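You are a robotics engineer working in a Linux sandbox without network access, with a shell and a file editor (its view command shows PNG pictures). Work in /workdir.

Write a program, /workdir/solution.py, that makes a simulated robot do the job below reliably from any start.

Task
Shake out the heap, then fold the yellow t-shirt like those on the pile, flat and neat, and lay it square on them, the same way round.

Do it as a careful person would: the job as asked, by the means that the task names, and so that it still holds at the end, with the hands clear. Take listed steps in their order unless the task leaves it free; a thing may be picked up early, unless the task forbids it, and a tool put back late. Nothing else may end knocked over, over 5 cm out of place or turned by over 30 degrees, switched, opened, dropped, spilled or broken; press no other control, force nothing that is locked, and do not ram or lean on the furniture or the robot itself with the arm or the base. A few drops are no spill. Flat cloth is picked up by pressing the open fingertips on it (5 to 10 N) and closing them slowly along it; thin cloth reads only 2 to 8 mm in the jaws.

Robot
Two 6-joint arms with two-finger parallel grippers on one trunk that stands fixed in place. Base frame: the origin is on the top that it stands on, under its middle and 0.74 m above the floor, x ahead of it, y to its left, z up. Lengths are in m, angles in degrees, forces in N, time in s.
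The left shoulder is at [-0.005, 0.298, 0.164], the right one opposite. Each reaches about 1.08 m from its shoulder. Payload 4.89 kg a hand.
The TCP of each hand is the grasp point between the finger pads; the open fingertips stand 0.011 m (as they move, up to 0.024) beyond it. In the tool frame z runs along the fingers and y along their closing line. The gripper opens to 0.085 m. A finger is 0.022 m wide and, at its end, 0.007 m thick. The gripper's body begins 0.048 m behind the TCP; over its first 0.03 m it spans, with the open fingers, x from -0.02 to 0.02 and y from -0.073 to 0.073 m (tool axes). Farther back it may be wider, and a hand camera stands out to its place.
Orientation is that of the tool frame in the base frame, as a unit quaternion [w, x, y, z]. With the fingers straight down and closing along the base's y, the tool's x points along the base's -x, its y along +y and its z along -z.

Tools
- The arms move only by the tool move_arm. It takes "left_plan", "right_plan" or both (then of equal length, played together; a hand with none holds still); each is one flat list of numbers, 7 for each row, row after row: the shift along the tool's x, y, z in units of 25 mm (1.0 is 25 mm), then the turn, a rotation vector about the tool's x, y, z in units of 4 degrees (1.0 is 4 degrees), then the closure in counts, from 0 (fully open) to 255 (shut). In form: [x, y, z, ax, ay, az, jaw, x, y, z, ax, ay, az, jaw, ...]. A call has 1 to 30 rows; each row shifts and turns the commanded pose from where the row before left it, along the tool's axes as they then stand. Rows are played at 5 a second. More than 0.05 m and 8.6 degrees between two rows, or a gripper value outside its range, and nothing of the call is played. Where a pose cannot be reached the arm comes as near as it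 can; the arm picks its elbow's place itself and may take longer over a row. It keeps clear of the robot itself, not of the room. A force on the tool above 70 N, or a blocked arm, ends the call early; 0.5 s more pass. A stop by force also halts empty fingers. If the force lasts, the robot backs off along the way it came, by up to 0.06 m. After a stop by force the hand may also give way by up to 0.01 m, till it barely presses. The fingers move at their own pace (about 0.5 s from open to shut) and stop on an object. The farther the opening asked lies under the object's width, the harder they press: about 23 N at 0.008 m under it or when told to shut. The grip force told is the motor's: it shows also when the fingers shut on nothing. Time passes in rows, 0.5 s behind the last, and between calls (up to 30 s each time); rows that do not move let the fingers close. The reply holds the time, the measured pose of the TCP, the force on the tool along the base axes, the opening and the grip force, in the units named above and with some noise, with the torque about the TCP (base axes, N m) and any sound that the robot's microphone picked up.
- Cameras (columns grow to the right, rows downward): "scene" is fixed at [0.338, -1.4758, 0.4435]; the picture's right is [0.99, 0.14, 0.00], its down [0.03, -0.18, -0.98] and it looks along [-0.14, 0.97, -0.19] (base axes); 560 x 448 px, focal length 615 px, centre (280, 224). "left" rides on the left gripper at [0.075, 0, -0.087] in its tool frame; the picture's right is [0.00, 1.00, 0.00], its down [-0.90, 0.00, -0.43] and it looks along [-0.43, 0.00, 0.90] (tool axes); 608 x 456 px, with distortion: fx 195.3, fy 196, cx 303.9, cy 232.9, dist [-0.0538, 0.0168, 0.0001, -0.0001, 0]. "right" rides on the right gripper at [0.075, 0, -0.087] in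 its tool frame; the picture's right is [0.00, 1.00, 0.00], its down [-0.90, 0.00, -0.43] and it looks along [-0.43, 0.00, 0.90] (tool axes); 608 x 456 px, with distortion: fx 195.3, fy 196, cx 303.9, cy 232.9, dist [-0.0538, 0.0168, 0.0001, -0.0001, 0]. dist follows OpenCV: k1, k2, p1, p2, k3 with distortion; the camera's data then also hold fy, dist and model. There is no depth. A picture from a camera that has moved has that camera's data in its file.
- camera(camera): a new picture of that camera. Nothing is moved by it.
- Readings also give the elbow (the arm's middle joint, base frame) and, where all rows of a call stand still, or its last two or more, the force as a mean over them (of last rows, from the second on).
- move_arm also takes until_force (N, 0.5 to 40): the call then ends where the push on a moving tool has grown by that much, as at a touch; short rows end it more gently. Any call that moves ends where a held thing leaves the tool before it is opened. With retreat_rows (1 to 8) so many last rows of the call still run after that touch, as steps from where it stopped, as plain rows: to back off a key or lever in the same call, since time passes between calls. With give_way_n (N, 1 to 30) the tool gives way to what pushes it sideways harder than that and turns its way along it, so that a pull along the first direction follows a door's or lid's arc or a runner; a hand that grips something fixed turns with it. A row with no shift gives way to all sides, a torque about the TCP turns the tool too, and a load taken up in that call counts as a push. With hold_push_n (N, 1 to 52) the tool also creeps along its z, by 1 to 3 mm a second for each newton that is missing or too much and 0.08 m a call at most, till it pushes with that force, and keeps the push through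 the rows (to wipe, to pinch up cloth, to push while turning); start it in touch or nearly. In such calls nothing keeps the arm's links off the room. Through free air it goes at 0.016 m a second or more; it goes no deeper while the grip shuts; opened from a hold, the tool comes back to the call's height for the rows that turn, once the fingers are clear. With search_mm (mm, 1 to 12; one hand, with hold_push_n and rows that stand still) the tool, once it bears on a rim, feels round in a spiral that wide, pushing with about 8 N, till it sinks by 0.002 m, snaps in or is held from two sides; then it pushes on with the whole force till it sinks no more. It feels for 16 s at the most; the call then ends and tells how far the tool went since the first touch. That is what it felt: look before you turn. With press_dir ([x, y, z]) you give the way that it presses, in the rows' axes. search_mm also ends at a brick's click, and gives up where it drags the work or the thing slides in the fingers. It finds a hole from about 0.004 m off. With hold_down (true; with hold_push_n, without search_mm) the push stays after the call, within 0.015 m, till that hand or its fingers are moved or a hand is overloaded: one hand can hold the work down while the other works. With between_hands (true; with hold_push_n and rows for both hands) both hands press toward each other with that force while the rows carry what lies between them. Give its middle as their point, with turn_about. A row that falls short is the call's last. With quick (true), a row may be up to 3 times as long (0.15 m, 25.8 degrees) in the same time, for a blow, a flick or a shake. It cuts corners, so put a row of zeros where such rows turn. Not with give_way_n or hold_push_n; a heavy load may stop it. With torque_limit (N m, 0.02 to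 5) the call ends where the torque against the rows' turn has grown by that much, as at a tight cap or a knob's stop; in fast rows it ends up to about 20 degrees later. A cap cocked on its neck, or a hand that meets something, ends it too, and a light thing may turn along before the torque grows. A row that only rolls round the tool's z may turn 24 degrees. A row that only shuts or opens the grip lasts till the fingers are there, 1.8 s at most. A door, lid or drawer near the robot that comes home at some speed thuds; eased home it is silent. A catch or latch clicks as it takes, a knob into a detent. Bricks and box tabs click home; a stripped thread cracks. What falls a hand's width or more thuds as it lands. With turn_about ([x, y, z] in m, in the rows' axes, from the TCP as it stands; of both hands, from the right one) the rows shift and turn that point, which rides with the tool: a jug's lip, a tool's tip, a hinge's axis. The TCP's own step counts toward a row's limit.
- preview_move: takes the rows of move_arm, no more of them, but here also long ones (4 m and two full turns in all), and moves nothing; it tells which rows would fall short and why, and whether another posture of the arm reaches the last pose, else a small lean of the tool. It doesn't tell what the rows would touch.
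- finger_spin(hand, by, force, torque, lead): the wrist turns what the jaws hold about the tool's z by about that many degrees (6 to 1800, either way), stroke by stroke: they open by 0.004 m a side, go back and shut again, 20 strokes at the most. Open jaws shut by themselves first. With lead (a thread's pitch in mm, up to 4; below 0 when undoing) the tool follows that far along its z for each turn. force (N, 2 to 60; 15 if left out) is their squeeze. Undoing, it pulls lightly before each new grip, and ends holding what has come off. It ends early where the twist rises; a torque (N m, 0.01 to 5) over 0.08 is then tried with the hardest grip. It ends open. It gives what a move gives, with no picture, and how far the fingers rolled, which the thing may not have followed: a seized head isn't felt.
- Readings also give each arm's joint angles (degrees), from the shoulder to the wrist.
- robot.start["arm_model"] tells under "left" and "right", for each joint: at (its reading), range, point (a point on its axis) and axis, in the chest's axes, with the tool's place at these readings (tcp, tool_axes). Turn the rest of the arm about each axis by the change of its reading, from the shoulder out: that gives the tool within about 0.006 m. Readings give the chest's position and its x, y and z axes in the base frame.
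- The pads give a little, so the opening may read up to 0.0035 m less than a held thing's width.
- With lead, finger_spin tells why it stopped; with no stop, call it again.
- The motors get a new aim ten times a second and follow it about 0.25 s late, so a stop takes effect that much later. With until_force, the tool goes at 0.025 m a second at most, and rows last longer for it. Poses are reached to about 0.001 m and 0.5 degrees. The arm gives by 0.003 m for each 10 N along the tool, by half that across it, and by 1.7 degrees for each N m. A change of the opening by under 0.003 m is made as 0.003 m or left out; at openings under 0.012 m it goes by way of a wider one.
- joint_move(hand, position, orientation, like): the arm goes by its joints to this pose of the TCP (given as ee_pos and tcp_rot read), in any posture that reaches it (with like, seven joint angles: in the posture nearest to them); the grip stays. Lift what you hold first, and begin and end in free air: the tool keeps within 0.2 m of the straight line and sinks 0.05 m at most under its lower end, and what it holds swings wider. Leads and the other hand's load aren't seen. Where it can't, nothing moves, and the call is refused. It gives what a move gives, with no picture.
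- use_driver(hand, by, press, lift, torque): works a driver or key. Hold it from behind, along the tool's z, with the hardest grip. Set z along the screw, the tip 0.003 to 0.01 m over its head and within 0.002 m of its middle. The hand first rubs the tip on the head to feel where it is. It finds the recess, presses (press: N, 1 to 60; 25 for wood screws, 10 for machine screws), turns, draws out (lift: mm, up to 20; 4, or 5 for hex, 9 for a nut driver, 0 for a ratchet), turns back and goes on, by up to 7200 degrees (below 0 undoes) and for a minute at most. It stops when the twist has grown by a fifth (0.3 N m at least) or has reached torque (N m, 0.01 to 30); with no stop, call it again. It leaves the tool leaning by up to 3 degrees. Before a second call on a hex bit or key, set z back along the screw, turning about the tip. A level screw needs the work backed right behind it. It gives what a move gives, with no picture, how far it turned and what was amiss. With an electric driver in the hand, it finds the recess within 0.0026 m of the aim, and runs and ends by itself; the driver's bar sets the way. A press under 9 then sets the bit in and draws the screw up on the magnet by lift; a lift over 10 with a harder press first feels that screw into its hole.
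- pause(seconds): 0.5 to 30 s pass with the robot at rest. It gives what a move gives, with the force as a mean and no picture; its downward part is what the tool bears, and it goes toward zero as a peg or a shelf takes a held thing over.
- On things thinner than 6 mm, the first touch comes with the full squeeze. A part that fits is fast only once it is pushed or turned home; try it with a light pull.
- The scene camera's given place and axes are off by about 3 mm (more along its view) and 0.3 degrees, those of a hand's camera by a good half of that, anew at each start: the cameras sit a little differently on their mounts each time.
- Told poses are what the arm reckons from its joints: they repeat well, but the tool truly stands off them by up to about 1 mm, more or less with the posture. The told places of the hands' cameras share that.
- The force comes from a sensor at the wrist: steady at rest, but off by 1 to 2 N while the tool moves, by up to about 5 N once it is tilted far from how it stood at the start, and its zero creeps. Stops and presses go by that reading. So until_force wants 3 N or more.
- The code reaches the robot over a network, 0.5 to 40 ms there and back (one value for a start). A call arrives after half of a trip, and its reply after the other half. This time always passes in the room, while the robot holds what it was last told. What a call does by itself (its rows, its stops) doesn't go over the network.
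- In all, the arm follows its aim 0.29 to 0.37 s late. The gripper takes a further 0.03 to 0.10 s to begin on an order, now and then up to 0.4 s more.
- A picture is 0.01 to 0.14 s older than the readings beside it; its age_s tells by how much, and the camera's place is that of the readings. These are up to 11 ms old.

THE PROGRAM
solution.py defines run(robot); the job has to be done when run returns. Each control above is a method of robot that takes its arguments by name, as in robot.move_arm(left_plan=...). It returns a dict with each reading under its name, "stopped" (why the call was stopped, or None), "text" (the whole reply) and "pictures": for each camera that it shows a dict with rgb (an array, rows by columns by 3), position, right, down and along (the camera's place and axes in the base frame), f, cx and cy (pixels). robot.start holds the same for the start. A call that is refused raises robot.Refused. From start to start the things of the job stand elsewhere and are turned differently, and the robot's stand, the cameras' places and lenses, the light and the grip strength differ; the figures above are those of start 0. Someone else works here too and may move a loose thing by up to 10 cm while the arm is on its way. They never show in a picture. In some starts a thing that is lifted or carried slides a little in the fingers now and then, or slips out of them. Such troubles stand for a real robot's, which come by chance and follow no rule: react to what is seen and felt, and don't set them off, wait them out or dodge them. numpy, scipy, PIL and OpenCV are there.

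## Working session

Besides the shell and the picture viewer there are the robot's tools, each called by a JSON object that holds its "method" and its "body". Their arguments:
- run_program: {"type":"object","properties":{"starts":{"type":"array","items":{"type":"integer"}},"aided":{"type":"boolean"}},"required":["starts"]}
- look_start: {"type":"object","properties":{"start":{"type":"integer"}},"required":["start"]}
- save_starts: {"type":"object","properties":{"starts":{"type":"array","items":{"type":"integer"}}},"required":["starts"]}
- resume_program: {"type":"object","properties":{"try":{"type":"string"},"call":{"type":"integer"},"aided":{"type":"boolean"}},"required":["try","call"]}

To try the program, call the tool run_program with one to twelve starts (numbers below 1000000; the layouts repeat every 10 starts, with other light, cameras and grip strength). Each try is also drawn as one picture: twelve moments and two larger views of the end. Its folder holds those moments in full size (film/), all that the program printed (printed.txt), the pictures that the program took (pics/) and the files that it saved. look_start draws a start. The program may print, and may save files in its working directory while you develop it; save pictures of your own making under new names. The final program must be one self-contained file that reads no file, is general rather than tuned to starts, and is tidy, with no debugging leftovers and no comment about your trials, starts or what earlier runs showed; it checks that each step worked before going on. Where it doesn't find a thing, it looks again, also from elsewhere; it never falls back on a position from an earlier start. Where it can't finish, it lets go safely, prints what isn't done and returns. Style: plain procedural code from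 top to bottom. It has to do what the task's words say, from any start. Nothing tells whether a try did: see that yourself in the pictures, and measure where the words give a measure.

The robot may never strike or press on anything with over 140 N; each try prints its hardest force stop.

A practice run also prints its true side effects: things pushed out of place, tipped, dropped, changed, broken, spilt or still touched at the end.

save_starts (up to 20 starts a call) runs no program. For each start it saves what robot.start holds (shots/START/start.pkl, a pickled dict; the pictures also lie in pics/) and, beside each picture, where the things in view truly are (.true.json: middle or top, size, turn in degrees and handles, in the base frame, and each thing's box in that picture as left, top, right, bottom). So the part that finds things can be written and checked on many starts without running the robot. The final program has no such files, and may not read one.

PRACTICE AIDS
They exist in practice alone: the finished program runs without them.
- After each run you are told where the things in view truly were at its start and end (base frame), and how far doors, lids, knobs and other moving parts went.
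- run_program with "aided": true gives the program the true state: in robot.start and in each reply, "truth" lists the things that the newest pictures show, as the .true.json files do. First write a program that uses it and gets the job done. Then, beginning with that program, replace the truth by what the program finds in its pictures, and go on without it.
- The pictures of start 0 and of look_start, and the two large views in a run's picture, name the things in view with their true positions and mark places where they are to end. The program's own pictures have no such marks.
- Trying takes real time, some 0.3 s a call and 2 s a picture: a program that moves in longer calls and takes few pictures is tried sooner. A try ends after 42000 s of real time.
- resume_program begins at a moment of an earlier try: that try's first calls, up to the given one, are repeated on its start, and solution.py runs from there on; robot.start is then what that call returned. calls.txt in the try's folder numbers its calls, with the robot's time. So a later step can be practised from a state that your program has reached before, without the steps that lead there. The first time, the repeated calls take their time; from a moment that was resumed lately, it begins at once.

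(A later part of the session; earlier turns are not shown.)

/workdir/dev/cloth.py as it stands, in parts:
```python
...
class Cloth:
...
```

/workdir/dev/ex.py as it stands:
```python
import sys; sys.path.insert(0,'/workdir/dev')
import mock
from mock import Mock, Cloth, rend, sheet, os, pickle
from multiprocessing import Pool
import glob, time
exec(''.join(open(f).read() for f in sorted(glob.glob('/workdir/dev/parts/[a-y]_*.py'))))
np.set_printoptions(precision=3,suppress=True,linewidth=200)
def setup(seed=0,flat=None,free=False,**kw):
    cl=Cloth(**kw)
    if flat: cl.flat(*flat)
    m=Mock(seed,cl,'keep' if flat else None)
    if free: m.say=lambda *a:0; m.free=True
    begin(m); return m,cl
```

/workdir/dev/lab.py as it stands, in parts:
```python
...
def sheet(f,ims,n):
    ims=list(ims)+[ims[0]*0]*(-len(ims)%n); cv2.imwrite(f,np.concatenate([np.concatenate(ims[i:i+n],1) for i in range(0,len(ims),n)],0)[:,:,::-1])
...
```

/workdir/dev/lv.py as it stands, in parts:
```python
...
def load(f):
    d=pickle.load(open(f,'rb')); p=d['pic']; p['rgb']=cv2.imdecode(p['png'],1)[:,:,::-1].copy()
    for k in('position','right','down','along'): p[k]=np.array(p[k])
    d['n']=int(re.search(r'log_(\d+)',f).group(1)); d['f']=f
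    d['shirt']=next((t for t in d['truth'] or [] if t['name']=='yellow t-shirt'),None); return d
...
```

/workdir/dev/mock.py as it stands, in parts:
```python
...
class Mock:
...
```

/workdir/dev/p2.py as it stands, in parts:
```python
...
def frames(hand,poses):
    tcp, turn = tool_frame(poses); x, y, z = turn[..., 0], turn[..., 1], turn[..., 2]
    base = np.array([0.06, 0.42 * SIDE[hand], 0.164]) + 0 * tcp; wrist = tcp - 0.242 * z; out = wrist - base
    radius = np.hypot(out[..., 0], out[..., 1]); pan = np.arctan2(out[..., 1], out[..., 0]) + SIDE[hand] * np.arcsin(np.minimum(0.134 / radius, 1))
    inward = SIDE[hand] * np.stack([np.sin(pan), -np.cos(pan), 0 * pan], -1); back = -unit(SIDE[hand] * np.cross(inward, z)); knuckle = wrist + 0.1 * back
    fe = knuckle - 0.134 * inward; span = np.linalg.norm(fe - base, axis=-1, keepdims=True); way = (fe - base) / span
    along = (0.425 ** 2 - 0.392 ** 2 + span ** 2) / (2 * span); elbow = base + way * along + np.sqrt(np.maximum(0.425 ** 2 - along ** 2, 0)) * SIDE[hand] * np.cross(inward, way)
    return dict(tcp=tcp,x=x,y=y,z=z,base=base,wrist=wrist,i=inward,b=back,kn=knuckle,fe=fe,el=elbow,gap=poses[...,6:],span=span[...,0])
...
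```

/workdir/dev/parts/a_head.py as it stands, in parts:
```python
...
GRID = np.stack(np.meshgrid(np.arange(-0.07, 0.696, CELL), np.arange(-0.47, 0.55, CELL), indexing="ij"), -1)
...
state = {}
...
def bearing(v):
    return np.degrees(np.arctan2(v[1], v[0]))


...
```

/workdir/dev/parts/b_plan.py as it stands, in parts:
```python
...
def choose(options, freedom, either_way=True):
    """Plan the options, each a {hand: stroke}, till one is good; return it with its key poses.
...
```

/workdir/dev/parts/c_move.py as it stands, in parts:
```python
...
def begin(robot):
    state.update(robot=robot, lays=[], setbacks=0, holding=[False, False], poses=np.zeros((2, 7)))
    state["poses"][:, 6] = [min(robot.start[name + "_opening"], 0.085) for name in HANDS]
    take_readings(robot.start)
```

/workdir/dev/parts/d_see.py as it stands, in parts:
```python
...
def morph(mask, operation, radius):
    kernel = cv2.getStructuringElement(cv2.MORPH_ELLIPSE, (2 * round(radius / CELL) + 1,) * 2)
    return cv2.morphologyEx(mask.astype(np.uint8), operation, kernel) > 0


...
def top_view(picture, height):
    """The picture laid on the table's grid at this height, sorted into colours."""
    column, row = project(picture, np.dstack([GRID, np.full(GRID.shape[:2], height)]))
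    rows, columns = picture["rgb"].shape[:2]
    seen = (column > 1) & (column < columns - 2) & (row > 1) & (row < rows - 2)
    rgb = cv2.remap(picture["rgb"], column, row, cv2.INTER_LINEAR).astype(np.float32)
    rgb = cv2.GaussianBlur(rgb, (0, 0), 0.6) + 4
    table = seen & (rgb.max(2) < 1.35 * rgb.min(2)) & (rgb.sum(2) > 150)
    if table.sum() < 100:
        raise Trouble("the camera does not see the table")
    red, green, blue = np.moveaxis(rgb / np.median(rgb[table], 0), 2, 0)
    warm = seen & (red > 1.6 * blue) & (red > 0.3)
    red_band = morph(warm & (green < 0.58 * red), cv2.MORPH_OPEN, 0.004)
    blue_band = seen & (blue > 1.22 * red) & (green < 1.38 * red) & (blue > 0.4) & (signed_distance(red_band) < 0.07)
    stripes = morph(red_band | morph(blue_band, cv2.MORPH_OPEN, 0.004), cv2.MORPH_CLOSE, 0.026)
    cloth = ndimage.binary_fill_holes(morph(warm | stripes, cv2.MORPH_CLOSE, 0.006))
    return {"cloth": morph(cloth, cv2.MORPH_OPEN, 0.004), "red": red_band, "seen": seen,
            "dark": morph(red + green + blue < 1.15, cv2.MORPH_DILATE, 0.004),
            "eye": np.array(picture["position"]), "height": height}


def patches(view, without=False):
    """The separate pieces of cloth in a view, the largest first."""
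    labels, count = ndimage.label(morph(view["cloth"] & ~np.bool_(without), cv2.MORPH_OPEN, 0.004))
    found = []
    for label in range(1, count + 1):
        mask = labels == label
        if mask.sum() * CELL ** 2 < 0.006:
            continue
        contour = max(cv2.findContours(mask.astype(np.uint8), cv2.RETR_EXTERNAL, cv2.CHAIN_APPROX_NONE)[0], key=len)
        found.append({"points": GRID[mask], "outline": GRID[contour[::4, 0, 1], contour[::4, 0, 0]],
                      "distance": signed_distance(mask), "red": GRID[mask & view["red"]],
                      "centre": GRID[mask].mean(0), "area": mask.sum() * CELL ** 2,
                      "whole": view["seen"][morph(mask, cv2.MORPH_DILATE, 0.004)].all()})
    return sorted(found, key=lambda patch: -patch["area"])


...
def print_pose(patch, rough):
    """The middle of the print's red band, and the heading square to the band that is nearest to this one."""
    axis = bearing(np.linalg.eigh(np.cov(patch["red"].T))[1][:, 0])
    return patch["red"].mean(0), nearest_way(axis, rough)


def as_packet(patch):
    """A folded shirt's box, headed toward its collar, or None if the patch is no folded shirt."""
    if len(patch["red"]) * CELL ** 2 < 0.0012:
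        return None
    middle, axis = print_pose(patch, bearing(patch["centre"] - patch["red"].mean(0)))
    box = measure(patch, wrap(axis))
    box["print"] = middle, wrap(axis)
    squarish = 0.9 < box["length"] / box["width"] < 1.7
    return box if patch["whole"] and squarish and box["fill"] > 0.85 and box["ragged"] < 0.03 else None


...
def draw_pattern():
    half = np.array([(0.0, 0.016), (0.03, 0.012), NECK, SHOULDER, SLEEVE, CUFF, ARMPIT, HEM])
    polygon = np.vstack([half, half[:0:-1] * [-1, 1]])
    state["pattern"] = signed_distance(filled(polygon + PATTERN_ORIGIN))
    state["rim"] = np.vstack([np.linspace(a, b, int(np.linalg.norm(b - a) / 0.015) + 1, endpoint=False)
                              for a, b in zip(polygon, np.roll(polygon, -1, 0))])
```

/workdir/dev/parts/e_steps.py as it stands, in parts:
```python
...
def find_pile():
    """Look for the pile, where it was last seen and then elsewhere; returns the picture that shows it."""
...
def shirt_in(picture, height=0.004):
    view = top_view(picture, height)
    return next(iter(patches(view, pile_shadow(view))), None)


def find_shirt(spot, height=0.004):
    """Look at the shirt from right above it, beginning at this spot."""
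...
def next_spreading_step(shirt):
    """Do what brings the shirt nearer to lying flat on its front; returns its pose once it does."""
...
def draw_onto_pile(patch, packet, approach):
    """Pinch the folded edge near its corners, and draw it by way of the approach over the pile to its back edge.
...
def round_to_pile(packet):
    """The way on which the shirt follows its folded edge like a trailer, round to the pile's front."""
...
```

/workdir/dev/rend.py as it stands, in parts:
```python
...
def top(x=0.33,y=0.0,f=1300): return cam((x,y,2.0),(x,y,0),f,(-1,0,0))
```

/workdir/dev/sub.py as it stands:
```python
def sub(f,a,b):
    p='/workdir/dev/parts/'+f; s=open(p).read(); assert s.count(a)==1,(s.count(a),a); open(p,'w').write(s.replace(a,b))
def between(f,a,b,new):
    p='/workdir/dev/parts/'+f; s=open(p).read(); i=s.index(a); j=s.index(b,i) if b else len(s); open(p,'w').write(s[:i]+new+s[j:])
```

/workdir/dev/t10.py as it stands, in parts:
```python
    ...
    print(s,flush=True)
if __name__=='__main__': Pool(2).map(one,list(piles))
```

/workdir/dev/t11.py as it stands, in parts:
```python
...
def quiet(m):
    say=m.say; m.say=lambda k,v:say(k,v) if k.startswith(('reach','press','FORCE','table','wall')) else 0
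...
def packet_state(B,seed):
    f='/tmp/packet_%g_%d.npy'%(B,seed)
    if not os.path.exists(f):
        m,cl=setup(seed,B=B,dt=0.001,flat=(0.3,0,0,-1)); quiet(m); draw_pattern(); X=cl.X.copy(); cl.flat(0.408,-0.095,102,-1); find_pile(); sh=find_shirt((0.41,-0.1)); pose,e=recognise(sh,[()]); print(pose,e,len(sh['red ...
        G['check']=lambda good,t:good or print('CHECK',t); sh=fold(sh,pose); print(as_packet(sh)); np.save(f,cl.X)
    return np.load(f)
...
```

```bash
cd /workdir/dev; sed -n 40,82p rend.py | cut -c1-250; cat > t12.py <<'EOF'
from t11 import *
B,seed=8e-6,0; X=packet_state(B,seed); cl=Cloth(B=B,dt=0.001); m=Mock(seed,cl,X); quiet(m); begin(m); draw_pattern(); find_pile(); sh=find_shirt((0.42,-0.2),0.012); pk=as_packet(sh); print(pk,state['pile'],m.pile)
m.filming=1.0; draw_onto_pile(sh,pk,round_to_pile(pk)); print(len(m.film),state['poses'])
sheet('/tmp/a.png',m.frames(rend.top(0.28,0.0,1400),m.film[-18:]),6,0.4)
EOF
python t12.py
```

```text
def texture(uv,front,T):
    u,v=uv[:,0],uv[:,1]; c=np.tile(YEL,(len(u),1)); w=0.006*np.sin(u*2*np.pi/0.07); pr=front&(np.abs(u)<0.0765)&(v>0.129+w)&(v<0.209)
    c[pr]=(190,75,45); c[pr&(v>0.155+w)]=(215,208,200); c[pr&(v>0.185+w)]=(70,89,120)
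    dp=np.where(front,0.052,0.015); q=np.hypot(u/0.066,v/(dp+0.014)); c[np.abs(q-1)<0.035]*=0.75; c[np.abs(v-T['hem'][1]+0.015)<0.0012]*=0.8
    return c
def normals(X,F):
    n=np.cross(X[F[:,1]]-X[F[:,0]],X[F[:,2]]-X[F[:,0]]); return n/(np.linalg.norm(n,axis=1,keepdims=True)+1e-12)
def tube(a,b,r,n=10,m=5):
    a,b=np.array(a,float),np.array(b,float); d=b-a; d/=np.linalg.norm(d)+1e-9; u=np.cross(d,[0.3,0.5,0.81]); u/=np.linalg.norm(u); v=np.cross(d,u); t=np.arange(n)*2*np.pi/n; ring=np.cos(t)[:,None]*u+np.sin(t)[:,None]*v
    X=np.concatenate([a+ring*0]+[a+(b-a)*k/m+ring*r for k in range(m+1)]+[b+ring*0]); F=[]
    for k in range(m+2):
        for i in range(n): j=(i+1)%n; F+=[(k*n+i,k*n+j,k*n+n+i),(k*n+j,k*n+n+j,k*n+n+i)]
    return X,np.array(F)
_R={}
def render(pic,cl,pile=None,tubes=(),rng=None,X=None):
    X=[np.array(cl.X if X is None else X,float)]; F=[cl.F]; UV=[cl.uv]; col=[np.zeros((len(cl.F),3))]; nc=len(cl.F); n=cl.N
    if pile is not None:
        x,y,yaw=pile; c,s=np.cos(np.radians(yaw)),np.sin(np.radians(yaw)); nu,nv=21,23
        U,Vv=np.meshgrid(np.r_[-0.086,np.linspace(-0.084,0.084,nu-2),0.086],np.r_[0,np.linspace(0,1,nv-2),1],indexing='ij')
        top=np.where(np.abs(U)<0.052,0.015*np.sqrt(np.maximum(1-(U/0.052)**2,0)),(np.abs(U)-0.052)*0.42); Vv=top+(0.208-top)*Vv
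        Z=np.zeros((nu,nv)); Z[1:-1,1:-1]=0.042; a=0.104-Vv
        X.append(np.c_[(x+a*c-U*s).ravel(),(y+a*s+U*c).ravel(),Z.ravel()]); UV.append(np.c_[U.ravel(),Vv.ravel()]); I=np.arange(nu*nv).reshape(nu,nv)+n
        f=np.r_[np.c_[I[:-1,:-1].ravel(),I[1:,:-1].ravel(),I[:-1,1:].ravel()],np.c_[I[1:,:-1].ravel(),I[1:,1:].ravel(),I[:-1,1:].ravel()]]; F.append(f); col.append(np.zeros((len(f),3))); n+=nu*nv; nc+=len(f)
    for a,b,r,c in tubes:
        x,f=tube(a,b,r); X.append(x); F.append(f+n); UV.append(np.zeros((len(x),2))); col.append(np.tile(c,(len(f),1))); n+=len(x)
    X=np.concatenate(X); F=np.concatenate(F); UV=np.concatenate(UV); col=np.concatenate(col); side=np.r_[cl.side,np.ones(len(F)-len(cl.side))]
    ID,BA,IZ=raster(pic,X,F); key=(pic['f'],pic['cx'],pic['cy'],'dist' in pic)
    if key not in _R: _R[key]=ray(dict(pic,right=np.array([1.,0,0]),down=np.array([0,1.,0]),along=np.array([0,0,1.])),np.stack(np.meshgrid(np.arange(W),np.arange(H)),-1)).astype(np.float32)
    d=_R[key]@np.array([pic['right'],pic['down'],pic['along']],np.float32); o=pic['position']
    t=np.where(d[...,2]<-1e-3,-o[2]/np.minimum(d[...,2],-1e-3),9); P=o+d*t[...,None]; img=np.full((H,W,3),(200,196,198),np.float32)
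    tab=(t<9)&(P[...,0]<0.7)&(P[...,0]>-0.095)&(P[...,1]>-0.48)&(P[...,1]<1.05); img[tab]=(132,134,132); img[(t<9)&(P[...,1]<-0.5)&(P[...,0]<0.6)]=(40,50,80)
    m=ID>=0; i=ID[m]; b=BA[m]; fn=normals(X,F); vn=np.zeros((2,len(X),3))
    for k in range(3): np.add.at(vn,((side>0).astype(int),F[:,k]),fn)
    N=(vn[(side[i]>0).astype(int)[:,None],F[i]]*b[...,None]).sum(1); N/=np.linalg.norm(N,axis=1,keepdims=True)+1e-9
    outer=(fn[i]*d[m]).sum(1)<0; N*=np.where(outer,1,-1)[:,None]
    c=col[i]; k=i<nc; c[k]=texture((UV[F[i[k]]]*b[k][...,None]).sum(1),(side[i[k]]>0)&(outer[k]|(i[k]>=len(cl.F))),cl.T)
    img[m]=c*(0.45+0.6*np.clip(N@[0.2,0.35,0.91],0,1))[:,None]
    Z=np.where(m,1/np.maximum(IZ,1e-3),np.minimum(t,2)).astype(np.float32); ao=0
    for sx,sy in((2,0),(-2,0),(0,2),(0,-2)):
        g=np.abs(2*Z-np.roll(Z,(sx,sy),(0,1))-np.roll(Z,(-sx,-sy),(0,1))); dz=2*Z-np.roll(Z,(sx,sy),(0,1))-np.roll(Z,(-sx,-sy),(0,1)); ao=ao+np.clip(dz/0.01,0,1)*(dz<0.15)
    img*=(1-0.14*ao)[...,None]
    if rng is not None: img=cv2.GaussianBlur(img,(0,0),0.7)+rng.randn(H,W,1).astype(np.float32)*3
    return np.clip(img,0,255).astype(np.uint8)
{'heading': np.float64(-81.11934128295006), 'back': array([ 0.431, -0.143]), 'length': np.float64(0.23212107764344408), 'width': np.float64(0.17146295177327617), 'centre': array([ 0.449, -0.258]), 'ragged': np.float64(0.009874103732611952), 'fill': np.float64(0.9724582765513528), 'print': (array([ 0.434, -0.245]), np.float64(-81.10987366677048))} {'heading': np.float64(4.219097623813677), 'back': array([0.02 , 0.192]), 'length': np.float64(0.20699500716108354), 'width': np.float64(0.16986896423873968), 'centre': array([0.123, 0.199]), 'ragged': np.float64(0.0013241793886205333), 'fill': np.float64(0.9775317999014903), 'print': (array([0.086, 0.196]), np.float64(2.500017542988928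))} (0.1256728777552761, 0.19860757465489678, 4.316061795009041)
14 [[  0.018   0.234   0.141 -90.991   7.283  19.338   0.025]
 [  0.038   0.121   0.143  94.253   7.985 -10.45    0.025]]
```

View /tmp/a.png

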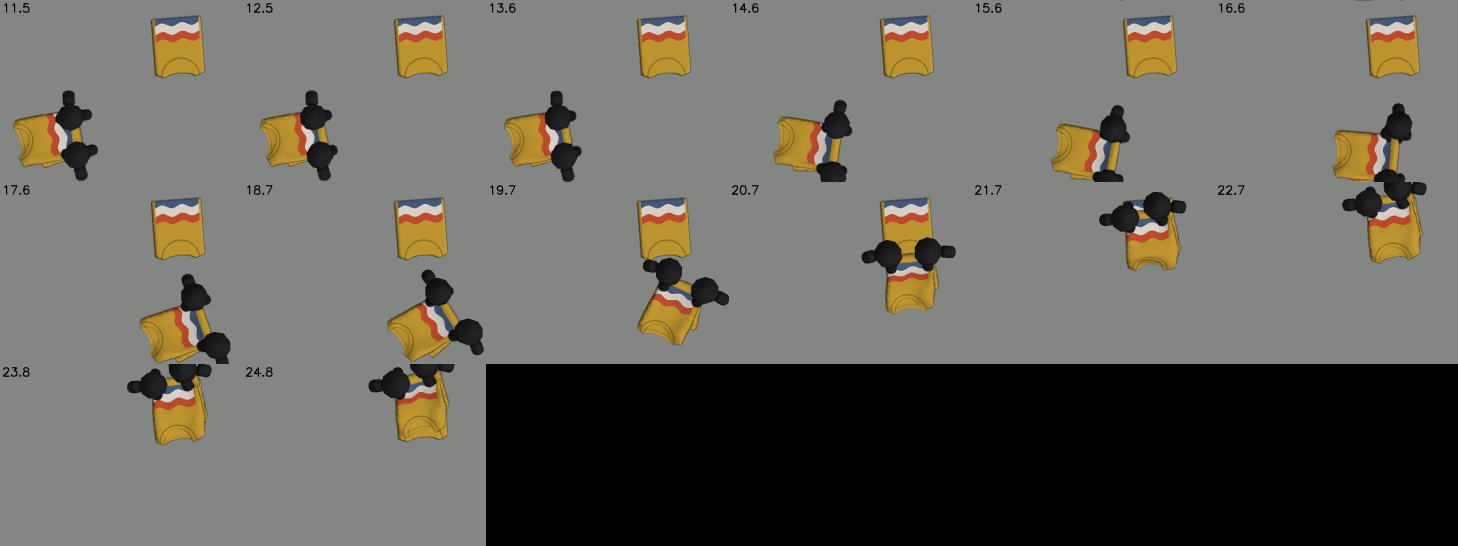

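```bash
cd /workdir/dev; cat > /tmp/ed.py <<'EOF'
from sub import *
sub('d_see.py','''    stripes = morph(red_band | morph(blue_band, cv2.MORPH_OPEN, 0.004), cv2.MORPH_CLOSE, 0.026)''','''    blue_band = morph(blue_band, cv2.MORPH_OPEN, 0.004)
    stripes = morph(red_band | blue_band, cv2.MORPH_CLOSE, 0.026)''')
sub('d_see.py','"red": red_band, "seen": seen,','"red": red_band, "blue": blue_band, "seen": seen,')
sub('d_see.py','"red": GRID[mask & view["red"]],','"red": GRID[mask & view["red"]], "blue": GRID[mask & view["blue"]],')
sub('d_see.py','''    middle, axis = print_pose(patch, bearing(patch["centre"] - patch["red"].mean(0)))''','''    red = patch["red"].mean(0)
    middle, axis = print_pose(patch, bearing(red - patch["blue"].mean(0) if len(patch["blue"]) > 50 else patch["centre"] - red))''')
EOF
python - < /tmp/ed.py; cat > t13.py <<'EOF'
from t10 import *
from lv import load
def one(f):
    d=load(f); state.update(holding=[False,False],poses=np.zeros((2,7)),lays=['side']*(d['n']>105),setbacks=0,pile=d['pile']); sh=shirt_in(d['pic']); s='%s #%d '%(f.split('/')[-2][-2:],d['n'])
    if not sh['whole'] or d['pic']['position'][1]<-0.14 and d['n']<60: return
    log=[]
    def take(shirt,options,freedom,thick=False):
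        t=time.time(); res=[]; P=ex.plan
        def plan(*a,**k): r=P(*a,**k); res.append('%d:%d'%(r[1]*1000,r[2])); return r
        ex.plan=plan; name=sys._getframe(1).f_code.co_name
        try: o,keys=choose(options,freedom)
        except OutOfReach: log.append('%s FAIL %s'%(name,res)); raise
        finally: ex.plan=P
        log.append('%s opt %d %s last %s %.1fs'%(name,[x is o for x in options].index(True),' '.join(res),keys[-1,:,3:6].round().ravel(),time.time()-t)); raise KeyError
    ex.take=take
    try: next_spreading_step(sh); log.append('FLAT')
    except (KeyError,Trouble): pass
    print(s,*log,flush=True)
want={25:(78,130,152,182,212,234),27:(100,172,202,224,254),28:(78,166,218,248,278,300,322,394,424),30:(78,100,276,306,328),31:(78,108,202,224),32:(56,86,108),33:(100,122,144),34:(100,122),35:(78,100)}
F=[glob.glob('/workdir/runs/007_start%d/log_%03d_look*'%(k,n))[0] for k in want for n in want[k]]
if __name__=='__main__': Pool(2).map(one,F,1)
EOF
time python t13.py | sort
```

```text
25 #130  lay_sideways opt 0 34:0 -79:1600 -33:574 -78:2210 last [-78.  -7.  -2. -78. -10.   0.] 2.1s
25 #152  lay_by_hem opt 0 -154:7803 -158:6041 -35:573 34:4 last [-168.    0.   -0. -162.   -3.   -1.] 2.1s
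25 #182  lay_by_hem opt 0 34:0 -35:627 34:0 -36:656 last [12. -0. -0. 12. -0.  1.] 2.0s
25 #212  lay_by_hem opt 0 34:0 -42:969 34:0 -41:740 last [12. -0. -0. 12. -0.  1.] 1.9s
25 #234  FLAT
25 #78  draw_out opt 0 84:0 34:10 last [-90.   0. -10.  25.   0.   0.] 0.4s
27 #100  draw_out opt 0 84:0 33:19 last [-90.   0. -10.  25.   0.   0.] 0.4s
27 #172  lay_sideways opt 0 34:0 -46:773 -16:299 -46:1084 last [-78.  -7.  -2. -78. -10.   0.] 1.5s
27 #202  lay_by_hem opt 0 34:0 -22:398 34:0 -21:384 last [12. -0. -0. 12. -0.  1.] 2.3s
27 #224  lay_by_hem opt 0 -155:7670 -158:6667 -42:671 34:4 last [-168.    0.    0. -162.   -3.   -1.] 2.1s
27 #254  FLAT
28 #166  draw_out opt 0 84:0 33:21 last [-90.   0. -10.  25.   0.   0.] 0.4s
28 #218  lay_by_hem opt 1 -174:102693 -179:109066 -89:7873 -67:2339 -110:4426 -116:3851 34:8 35:0 last [12.  0. -0. 12.  0. -1.] 4.1s
28 #248  lay_by_hem opt 0 -154:7834 -157:6733 -41:670 34:4 last [-168.    0.    0. -162.   -3.   -1.] 2.7s
28 #278  lay_by_hem opt 0 34:0 -38:687 34:0 -36:714 last [12. -0. -0. 12. -0.  1.] 1.9s
28 #300  lay_by_hem opt 0 34:0 -30:536 34:0 -30:521 last [12. -0. -0. 12. -0.  1.] 1.9s
28 #322  lay_sideways opt 0 34:0 34:0 34:0 34:0 last [-78.  -7.  -2. -78. -10.   0.] 2.0s
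28 #394  lay_by_hem opt 1 -7:615 -9:753 -73:2177 -74:2329 -67:1843 -76:1731 34:8 35:1 last [13.  0.  0. 12.  0. -1.] 3.7s
28 #424  lay_by_hem opt 0 34:0 -51:1000 34:0 -48:1012 last [12. -0. -0. 12. -0.  1.] 2.1s
28 #78  draw_out opt 0 84:0 33:19 last [-90.   0. -10.  25.   0.   0.] 0.6s
30 #100  lay_by_hem opt 0 34:0 -35:643 34:0 -37:814 last [12. -0. -0. 12. -0.  1.] 2.0s
30 #276  lay_by_hem opt 0 34:0 -79:2473 34:0 -70:2463 last [12.  0.  0. 12. -0.  1.] 2.0s
30 #306  lay_by_hem opt 0 34:0 -27:489 34:0 -26:471 last [12. -0. -0. 12. -0.  1.] 2.4s
30 #328  lay_by_hem opt 0 34:0 -30:528 34:0 -31:532 last [12. -0. -0. 12. -0.  1.] 2.2s
30 #78  lay_by_hem opt 1 -174:103073 -179:109375 -93:7575 -71:6639 -108:3499 -115:3397 34:8 34:0 last [12.  0. -0. 12.  1. -1.] 4.3s
31 #108  draw_out opt 0 36:0 34:4 last [-90.   0. -10.  25.   0.   0.] 0.5s
31 #202  lay_by_hem opt 1 -174:101701 -179:109268 -79:6582 -63:5275 -105:4030 -118:4232 34:8 35:0 last [12.  0. -0. 12.  0. -1.] 4.4s
31 #78  lay_by_hem opt 0 34:0 -73:1961 34:0 -63:1585 last [12.  0.  0. 12. -0.  1.] 2.2s
32 #108  lay_sideways opt 0 32:1 32:1 32:1 32:1 last [-78.  -7.  -3. -78. -10.   0.] 2.0s
32 #56  lay_sideways opt 0 34:0 34:0 -37:624 -37:614 last [-78.  -7.  -2. -78. -10.   0.] 1.8s
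32 #86  lay_sideways opt 0 34:0 34:0 34:0 34:0 last [-78.  -7.  -2. -78. -10.   0.] 1.9s
33 #100  lay_sideways opt 0 34:0 34:0 30:152 30:153 last [-78.  -7.  -2. -78. -10.   0.] 2.3s
33 #122  lay_sideways opt 0 34:0 34:0 -3:164 -3:164 last [-78.  -7.  -2. -78. -10.   0.] 2.0s
33 #144  lay_by_hem opt 0 34:0 -53:982 34:0 -49:967 last [12. -0. -0. 12. -0.  1.] 2.3s
34 #100  lay_by_hem opt 1 -174:102131 -179:108808 -80:6431 -48:2929 -102:3285 -110:3144 34:8 34:0 last [12.  0. -0. 12.  1. -1.] 5.0s
35 #78  lay_by_hem opt 1 -174:103438 -179:109855 -91:7764 -72:6275 -106:3613 -114:3359 34:8 34:0 last [12. -0.  0. 12.  1. -1.] 4.3s
real	1m1.084s
user	1m56.712s
sys	0m0.672s
```

```bash
cd /workdir/dev; ls; cat build.sh; wc -l parts/*; cat parts/a_head.py parts/b_plan.py
```

```text
arm.py
base.py
build.sh
cloth.py
e1.py
e2.py
e3.py
ex.py
exp.py
f1.py
f2.py
f3.py
f4.py
f5.py
fit.npy
full.py
g1.py
g2.py
g5.py
geo.py
geo2.py
geo3.py
geo4.py
jit.py
kin.py
l1.py
l2.py
l3.py
l4.py
l5.py
lab.py
lib1.py
lv.py
mock.py
mock0.py
mont.py
p1.py
p2.py
p3.py
parts
piles.npy
pr.py
rend.py
seg.py
sheet1.py
smoke.py
stage.py
sub.py
t1.py
t10.py
t11.py
t12.py
t13.py
t2.py
t3.py
t4.py
t5.py
t6.py
t7.py
t8.py
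t9.py
v2.py
v3.py
v4.py
v5.py
v6.py
vis.py
z_a.py
z_log.py
z_probe.py
#!/bin/sh
# build.sh [settings]: the program, with the practice log if settings are named
cd /workdir/dev; cat parts/[a-f]_*.py > ../solution.py
[ -n "$1" ] && cat $1 z_log.py >> ../solution.py
wc -l ../solution.py
   88 parts/a_head.py
  169 parts/b_plan.py
  157 parts/c_move.py
  207 parts/d_see.py
  422 parts/e_steps.py
   74 parts/f_run.py
 1117 total
"""Shake out a heaped t-shirt, fold it like those on the pile and lay it on them."""
import itertools

import cv2
import numpy as np
from scipy import interpolate, ndimage, optimize, stats
from scipy.spatial.transform import Rotation

# Hand 0 is the left one, hand 1 the right one.  A pose is [x, y, z, yaw, lean, roll, gap]:
# the point between the fingertips, the turn about the vertical, the tilt along the closing
# line, the tilt about the closing line and the opening.
HANDS = ("left", "right")
SIDE = (1.0, -1.0)
UP = np.array([0.0, 0.0, 1.0])
FINGERS_DOWN = np.diag([-1.0, 1.0, -1.0])
WALL_X = 0.70

# The table's top as a grid of cells.
CELL = 0.002
GRID = np.stack(np.meshgrid(np.arange(-0.07, 0.696, CELL), np.arange(-0.47, 0.55, CELL), indexing="ij"), -1)
PILE_TOP = 0.042

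# Half of the shirt's pattern: across from its middle, and down from the top of its collar.
NECK, SHOULDER, SLEEVE = (0.055, 0.0), (0.17, 0.055), (0.247, 0.11)
CUFF, ARMPIT, HEM = (0.197, 0.176), (0.16, 0.17), (0.153, 0.424)
FOLD_LINES = [(53, 0.2), (127, 0.2), (0, 0), (180, 0), (27, 0.046), (153, 0.046), (-90, -0.11)]
PATTERN_ORIGIN = np.array([0.3, -0.17])

# Where the shirt is spread for folding (x, y, the collar's heading), and how its edges are pinched.
SPREAD_POSE = np.array([0.365, 0.11, 102.0])
GAP, BITE, PRESS, STROKE, LAY_HEIGHT = 0.04, 0.025, 0.001, 0.025, 0.008
LONG_SPAN, DRAPE = 0.435, 0.2
ROUNDS, PATIENCE = 18, 700
SIDE_ALLOWANCE, HALF_ALLOWANCE = 0.022, 0.026
SQUARE = 0.016
TRAIL, PACKET_GAP, PACKET_BITE, PACKET_LEAD, PACKET_LANE, PACKET_STROKE = 0.15, 0.06, 0.01, 0.02, (0.055, -0.065), 0.0

# The arms and the camera mast as capsules.
LINK_RADII = np.array([0.081, 0.09, 0.054, 0.078, 0.04, 0.057, 0.036, 0.038, 0.016, 0.018, 0.009])
MAST = np.array([[[0.005, 0.0, 0.1], [-0.187, 0.007, 0.9]],
                 [[0.0, 0.003, 0.0], [0.0, 0.003, 0.018]],
                 [[-0.03, 0.0, 0.08], [0.0, 0.0, 0.08]]])
MAST_RADII = np.array([0.019, 0.063, 0.038])
ROOM = 0.035

# How far the planner may shift each number of a pose.
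FIXED = (0, 0, 0, 0, 0, 0)
ON_CLOTH = (0, 0, 0, 0, 0, 6)
SET_DOWN = (0, 0, 0, 8, 8, 12)
CARRY = (0, 0, 0, 30, 25, 25)
LOOSE = (0.02, 0.02, 0.01, 30, 25, 25)
VIEW = (0.02, 0.02, 0.02, 10, 5, 5)
FREE = (0.08, 0.08, 0.05, 40, 25, 25)

state = {}


def unit(v):
    return v / (np.linalg.norm(v, axis=-1, keepdims=True) + 1e-12)


def dot(a, b):
    return np.einsum("...i,...i", a, b)


def heading(degrees):
    return np.array([np.cos(np.radians(degrees)), np.sin(np.radians(degrees))])


def bearing(v):
    return np.degrees(np.arctan2(v[1], v[0]))


def wrap(degrees):
    return (degrees + 180) % 360 - 180


def nearest_way(axis, rough):
    """Of the two headings along an axis, the one that is nearer to the rough one."""
    return rough + wrap(2 * (axis - rough)) / 2


class Trouble(Exception):
    """A step did not work."""


class OutOfReach(Trouble):
    """The hands cannot get to where a step needs them."""


# ---------------------------------------------------------------- planning

def finger_reach(gap):
    """How far the fingertips stand beyond the TCP at this opening."""
    return np.sqrt(0.0568 ** 2 - (gap / 2 - 0.0054) ** 2) - 0.0325


def tool_frame(poses):
    """TCP positions and rotation matrices of poses."""
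    angles = poses[..., [3, 5, 4]].reshape(-1, 3)
    turn = Rotation.from_euler("ZYX", angles, degrees=True).as_matrix() @ FINGERS_DOWN
    turn = turn.reshape(poses.shape[:-1] + (3, 3))
    return poses[..., :3] - turn[..., 2] * finger_reach(poses[..., 6:]), turn


def arm_links(hand, poses):
    """The ends of an arm's links, and how far it is from the limits of its joints."""
    tcp, turn = tool_frame(poses)
    x, y, z = turn[..., 0], turn[..., 1], turn[..., 2]
    base = np.array([0.06, 0.42 * SIDE[hand], 0.164]) + 0 * tcp
    wrist = tcp - 0.242 * z
    out = wrist - base
    radius = np.hypot(out[..., 0], out[..., 1])
    pan = np.arctan2(out[..., 1], out[..., 0]) + SIDE[hand] * np.arcsin(np.minimum(0.134 / radius, 1))
    inward = SIDE[hand] * np.stack([np.sin(pan), -np.cos(pan), 0 * pan], -1)
    crossed = SIDE[hand] * np.cross(inward, z)
    back = -unit(crossed)
    knuckle = wrist + 0.1 * back
    forearm_end = knuckle - 0.134 * inward
    span = np.linalg.norm(forearm_end - base, axis=-1, keepdims=True)
    way = (forearm_end - base) / span
    along = (0.425 ** 2 - 0.392 ** 2 + span ** 2) / (2 * span)
    rise = np.sqrt(np.maximum(0.425 ** 2 - along ** 2, 0))
    elbow = base + way * along + rise * SIDE[hand] * np.cross(inward, way)
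    spread, tips = (0.035 + 0.4 * poses[..., 6:]) * y, (0.002 + 0.5 * poses[..., 6:]) * y
    links = [(base * [1, 1, 0], base + 0.019 * UP), (base + 0.012 * inward, base + 0.14 * inward),
             (base + 0.139 * inward, elbow + 0.139 * inward), (elbow + 0.179 * inward, elbow + 0.023 * inward),
             (elbow, forearm_end), (forearm_end, forearm_end + 0.109 * inward), (knuckle + 0.031 * back, wrist),
             (wrist - 0.029 * z, tcp - 0.119 * z), (tcp + 0.079 * x - 0.1 * z, tcp + 0.06 * x - 0.11 * z),
             (tcp - 0.064 * z + spread, tcp - 0.064 * z - spread), (tcp + 0.012 * z + tips, tcp + 0.012 * z - tips)]
    twist = np.degrees(pan) - poses[..., 3]
    spin = twist + wrap(np.degrees(np.arctan2(dot(np.cross(back, x), z), dot(back, x))) - twist)
    limits = [0.812 - span[..., 0], span[..., 0] - 0.15, radius - 0.135,
              0.3 * (np.linalg.norm(crossed, axis=-1) - 0.2), 0.003 * (175 - np.abs(spin))]
    return np.stack([np.stack(link, -2) for link in links], -3), limits


def capsule_gaps(first, first_radii, second, second_radii):
    """For each capsule of the first set, the room between it and the second set."""
    u = first[..., :, None, 1, :] - first[..., :, None, 0, :]
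    v = second[..., None, :, 1, :] - second[..., None, :, 0, :]
    w = first[..., :, None, 0, :] - second[..., None, :, 0, :]
    uu, uv, vv, uw, vw = dot(u, u), dot(u, v), dot(v, v), dot(u, w), dot(v, w)
    s = np.clip((uv * vw - vv * uw) / (uu * vv - uv * uv + 1e-12), 0, 1)
    t = np.clip((uv * s + vw) / vv, 0, 1)
    s = np.clip((uv * t - uw) / uu, 0, 1)
    between = w + u * s[..., None] - v * t[..., None]
    return (np.sqrt(dot(between, between)) - second_radii).min(-1) - first_radii


def clearances(poses):
    """Room left, in metres, to everything that limits a pair of poses; more is counted where less will do."""
    arms, room = [], []
    for hand in (0, 1):
        links, limits = arm_links(hand, poses[..., hand, :])
        arms.append(links)
        room += limits
        room.append(capsule_gaps(links[..., 2:, :, :], LINK_RADII[2:], MAST, MAST_RADII).min(-1) + 0.018)
        room.append(capsule_gaps(links[..., 5:, :, :], LINK_RADII[5:], links[..., :3, :, :], LINK_RADII[:3]).min(-1) + 0.018)
        room.append((WALL_X + 0.01 - links[..., 0].max(-1) - LINK_RADII).min(-1))
        room.append((links[..., 2:-1, :, 2].min(-1) - LINK_RADII[2:-1]).min(-1) + 0.02)
    between = capsule_gaps(arms[0], LINK_RADII, arms[1], LINK_RADII) + 0.006
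    return np.concatenate([np.stack(room, -1), between], -1)


def plan(keys, freedom):
    """Shift the key poses within their freedom till the path between them is clear.

    Returns the new keys, the least clearance and the cost.
    """
    keys, freedom = np.array(keys, float), np.array(freedom, float)
    size = np.abs(np.diff(keys, axis=0))[..., :6] / [0.06, 0.06, 0.06, 20, 12, 12]
    places = np.concatenate([[0]] + [i + np.linspace(0, 1, int(s.max()) + 2)[1:] for i, s in enumerate(size)])
    blend = np.maximum(1 - np.abs(places[:, None] - np.arange(len(keys))), 0)
    nudge = np.tile([0.001, 0.001, 0.001, 0.3, 0.3, 0.3], 2)
    probes = np.pad(np.vstack([np.zeros(12), np.diag(nudge)]).reshape(13, 1, 2, 6), [(0, 0)] * 3 + [(0, 1)])
    index = np.arange(len(keys))
    smooth = np.linalg.cholesky(0.8 ** np.abs(index[:, None] - index))
    basis = np.einsum("kc,kj->kjc", freedom.reshape(-1, 12), smooth)
    weights = np.zeros((len(keys), 12))
    best = None
    for _ in range(14):
        shifted = keys.copy()
        shifted[..., :6] += np.einsum("kjc,jc->kc", basis, weights).reshape(-1, 2, 6)
        room = clearances(np.einsum("sk,khc->shc", blend, shifted) + probes)
        lack = np.maximum(ROOM - room[0], 0) / 0.003
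        cost = (lack ** 2).sum() + (weights ** 2).sum()
        if best is None or cost < best[2]:
            best = shifted, room[0].min(), cost
        if not lack.any():
            break
        sample, item = np.nonzero(lack)
        slope = (room[1:, sample, item] - room[0, sample, item]).T / nudge / 0.003
        jacobian = np.einsum("mc,mk,kjc->mjc", slope, blend[sample], basis, optimize=True).reshape(len(sample), -1)
        normal = jacobian.T @ jacobian + 4 * np.eye(weights.size)
        step = np.linalg.solve(normal, jacobian.T @ lack[sample, item] - weights.ravel())
        weights += step.reshape(-1, 12) * 0.8 / max(0.8, np.abs(step).max())
    return best


def pose_at(point, z, yaw, lean=0.0, roll=0.0, gap=0.0):
    return np.array([point[0], point[1], z, yaw, lean, roll, gap])


def parked(hand, visited=None):
    """A pose out of the way, and farther off if the other hand visits places near this arm's foot."""
    if visited is not None and np.linalg.norm(visited[:, :2] - [0.06, 0.42 * SIDE[hand]], axis=1).min() < 0.4:
        return pose_at((0.17, 0.84 * SIDE[hand]), 0.35, 30 * SIDE[hand], gap=0.04)
    return pose_at((0.42, 0.54 * SIDE[hand]), 0.28, -25 * SIDE[hand], gap=0.04)


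def variants(hand, stroke):
    """The same stroke of the fingertips with the hand either way round, within the wrist's turn."""
    found = []
    for sign in (1, -1):
        poses = np.array(stroke)
        poses[:, 3] += 90 * (1 - sign)
        poses[:, 4:6] *= sign
        if state["holding"][hand]:
            poses[:, 3] += 360 * round((state["poses"][hand, 3] - poses[0, 3]) / 360)
            if abs(poses[0, 3] - state["poses"][hand, 3]) <= 90:
                poses[0] = state["poses"][hand]
                return [poses]
        else:
            middle = (poses[:, 3].max() + poses[:, 3].min()) / 2 + 45 * SIDE[hand]
            poses[:, 3] += wrap(middle) - middle
            found.append(poses)
    return found


def choose(options, freedom, either_way=True):
    """Plan the options, each a {hand: stroke}, till one is good; return it with its key poses.

    A hand without a stroke keeps out of the way, or stays where it is if it holds the shirt.
    """
    best = None
    for option in options:
        strokes, allowed = [], []
        for hand in (0, 1):
            if hand in option:
                strokes.append(variants(hand, option[hand]) if either_way else [option[hand]])
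                allowed.append([FIXED if state["holding"][hand] else freedom[0]] + freedom[1:])
            elif state["holding"][hand]:
                strokes.append([[state["poses"][hand]] * len(freedom)])
                allowed.append([FIXED] * len(freedom))
            else:
                strokes.append([[parked(hand, np.array(option[1 - hand]))] * len(freedom)])
                allowed.append([FREE] * len(freedom))
        for left, right in itertools.product(*strokes):
            keys, room, cost = plan(np.stack([left, right], 1), np.stack(allowed, 1))
            if best is None or cost < best[0]:
                best = cost, room, option, keys
        if best[0] < 8:
            break
    if best is None or best[1] < 0.02:
        raise OutOfReach("the hands cannot get there")
    return best[2], best[3]
```

```bash
cd /workdir/dev; cat parts/c_move.py
```

```text
# ---------------------------------------------------------------- moving

def take_readings(reply):
    state["reply"] = reply
    for hand, name in enumerate(HANDS):
        w, x, y, z = reply[name + "_tcp_rot"]
        turn = Rotation.from_quat([x, y, z, w]).as_matrix()
        yaw, roll, lean = Rotation.from_matrix(turn @ FINGERS_DOWN).as_euler("ZYX", degrees=True)
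        pose = state["poses"][hand]
        pose[:3] = np.array(reply[name + "_ee_pos"]) + turn[:, 2] * finger_reach(pose[6])
        joints = reply[name + "_joint angles"]
        twist = SIDE[hand] * (joints[6] - joints[0])
        pose[3:6] = twist + wrap(yaw - twist), lean, roll


def play(rows, hands, **options):
    """One call of move_arm through these poses."""
    limit = 3 if options.get("quick") else 1
    plans = {}
    for hand in hands:
        place, turn = tool_frame(state["poses"][hand])
        numbers = []
        for goal, goal_turn, gap in zip(*tool_frame(rows[:, hand]), rows[:, hand, 6]):
            shift = turn.T @ (goal - place)
            spin = Rotation.from_matrix(turn.T @ goal_turn).as_rotvec(degrees=True)
            shift *= min(1, 0.0498 * limit / (np.linalg.norm(shift) + 1e-9))
            spin *= min(1, 8.55 * limit / (np.linalg.norm(spin) + 1e-9))
            numbers += [*(shift / 0.025).tolist(), *(spin / 4).tolist(), int(round(255 * (1 - gap / 0.085)))]
            place, turn = place + turn @ shift, turn @ Rotation.from_rotvec(spin, degrees=True).as_matrix()
        plans[HANDS[hand] + "_plan"] = numbers
        state["poses"][hand, 6] = rows[-1, hand, 6]
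    take_readings(state["robot"].move_arm(**plans, **options))
    return state["reply"]["stopped"]


def follow(keys, step=0.047, hands=(0, 1), **options):
    """Move through the key poses, at most one step (m) a row.  Tells whether a touch ended it."""
    hands, rows, last = list(hands), [], state["poses"]
    for key, length in zip(keys, np.broadcast_to(step, len(keys))):
        places, turns = tool_frame(last + (key - last) * np.linspace(0, 1, 9)[:, None, None])
        way = np.linalg.norm(np.diff(places, axis=0), axis=-1)[:, hands].max()
        cosine = ((turns[1:] * turns[:-1]).sum((-1, -2))[:, hands].min() - 1) / 2
        count = max(1, int(np.ceil(8 * max(way / length, np.degrees(np.arccos(min(cosine, 1))) / (16 if options.get("quick") else 8.3)))))
        for i in range(1, count + 1):
            rows.append(last + (key - last) * i / count)
            rows[-1][:, 6] = key[:, 6]
        last = key
    for part in np.array_split(np.array(rows), (len(rows) + 29) // 30):
        stopped = play(part, hands, **options)
        for hand in (0, 1):
            if state["holding"][hand] and part[-1, hand, 6] == 0 and not has_cloth(hand):
                raise Trouble("the shirt slipped out of the %s hand" % HANDS[hand])
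        if stopped and "until_force" in options:
            return True
        if stopped:
            raise Trouble(stopped)
    if np.abs(state["poses"] - keys[-1])[hands, :3].max() > 0.04:
        raise Trouble("a hand did not get to its place")
    return False


def has_cloth(hand):
    return 0.0008 < state["reply"][HANDS[hand] + "_opening"] < 0.03


def travel(goal):
    """Go to a pair of poses through free air, round the other arm if need be."""
    start = state["poses"].copy()
    freedom = [[FIXED] * 2] + [[CARRY if held else FREE for held in state["holding"]]] * 2 + [[FIXED] * 2]
    best = None
    for detour in ((), (0,), (1,), (0, 1)):
        keys = start + (goal - start) * np.array([0, 0.3, 0.7, 1])[:, None, None]
        keys[1:, :, 6] = goal[:, 6]
        for hand in (0, 1):
            if not state["holding"][hand]:
                keys[1:3, hand, 2] = np.maximum(keys[1:3, hand, 2], 0.14)
                if hand in detour:
                    keys[1:3, hand, :3] = (keys[1:3, hand, :3] + parked(hand)[:3]) / 2
        result = plan(keys, freedom)
        if best is None or result[1] > best[1]:
            best = result
        if best[1] > 0.028:
            break
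    if best[1] < min(0.012, clearances(start).min() - 0.005):
        raise Trouble("there is no clear way for the arms")
    follow(best[0][1:], step=0.07, quick=True)


def pinch(key, hands, thick=False):
    """Press the open fingertips on the cloth at this pose and shut them along it, wider if they take none."""
    key, empty = key.copy(), list(hands)
    key[hands, 2] += 0.011 * np.abs(np.sin(np.radians(key[hands, 5]))) - PRESS
    for _ in range(3):
        above, shut = key.copy(), key.copy()
        above[empty, 2] += 0.035 if thick else 0.012
        shut[empty, 6] = 0
        if thick:
            follow([above], hands=empty)
            follow([key - [0, 0, 0.004, 0, 0, 0, 0]], hands=empty, until_force=5)
            shut[empty, :6] = state["poses"][empty, :6]
            shut[empty, 2] -= finger_reach(0.0) - finger_reach(key[empty, 6])
            play(np.array([state["poses"], shut, shut]), empty, hold_push_n=7)
        else:
            follow([above, key], step=(0.047, 0.007), hands=empty)
            state["poses"][empty] = key[empty]  # Rows go on from the pose asked for, not from where the table stopped it.
            play(np.linspace(key, shut, 4)[1:], empty)
            state["poses"][empty] = shut[empty]
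        for hand in empty:
            state["holding"][hand] = has_cloth(hand)
        empty = [hand for hand in empty if not has_cloth(hand)]
        if not empty:
            return
        follow([state["poses"] + [0, 0, 0.015, 0, 0, 0, 0]], hands=empty)
        key[empty, 2] -= 0.001
        key[empty, 6] = np.minimum(key[empty, 6] + 0.02, 0.08)
    raise Trouble("the fingers took no cloth")


def let_go(hands, onward=None, stroke=STROKE):
    """Open a little and draw the fingers away, first a short way onward to stroke the edge flat."""
    opened = state["poses"].copy()
    opened[hands, 6] = [0.016 + state["reply"][HANDS[hand] + "_opening"] for hand in hands]
    back = -tool_frame(opened)[1][hands, :, 2]
    away = opened.copy()
    away[hands, :3] += 0.03 * back if onward is None else np.append(stroke * heading(onward), 0.002)
    clear = away.copy()
    clear[hands, :3] += 0.01 * back + 0.05 * UP
    for hand in hands:
        state["holding"][hand] = False
    freedom = [[allowed if hand in hands else FIXED for hand in (0, 1)] for allowed in (FIXED, SET_DOWN, CARRY)]
    follow(plan([opened, away, clear], freedom)[0], step=(0.02, 0.015, 0.04), hands=hands)


def lift_and_shake(keys, hands):
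    low = keys[-1].copy()
    low[hands, 2] -= 0.07
    follow([*keys, keys[-1], low, keys[-1], low, keys[-1]], step=0.08, quick=True)


def spacing(poses):
    return np.linalg.norm(poses[..., 0, :3] - poses[..., 1, :3], axis=-1)


def spaced(keys, width):
    """These key poses with the fingertips of the two hands this far apart."""
    keys = np.array(keys)
    middle = keys[:, :, :3].mean(1, keepdims=True)
    keys[:, :, :3] = middle + unit(keys[:, :, :3] - middle) * width / 2
    return keys


def begin(robot):
    state.update(robot=robot, lays=[], setbacks=0, holding=[False, False], poses=np.zeros((2, 7)))
    state["poses"][:, 6] = [min(robot.start[name + "_opening"], 0.085) for name in HANDS]
    take_readings(robot.start)
```

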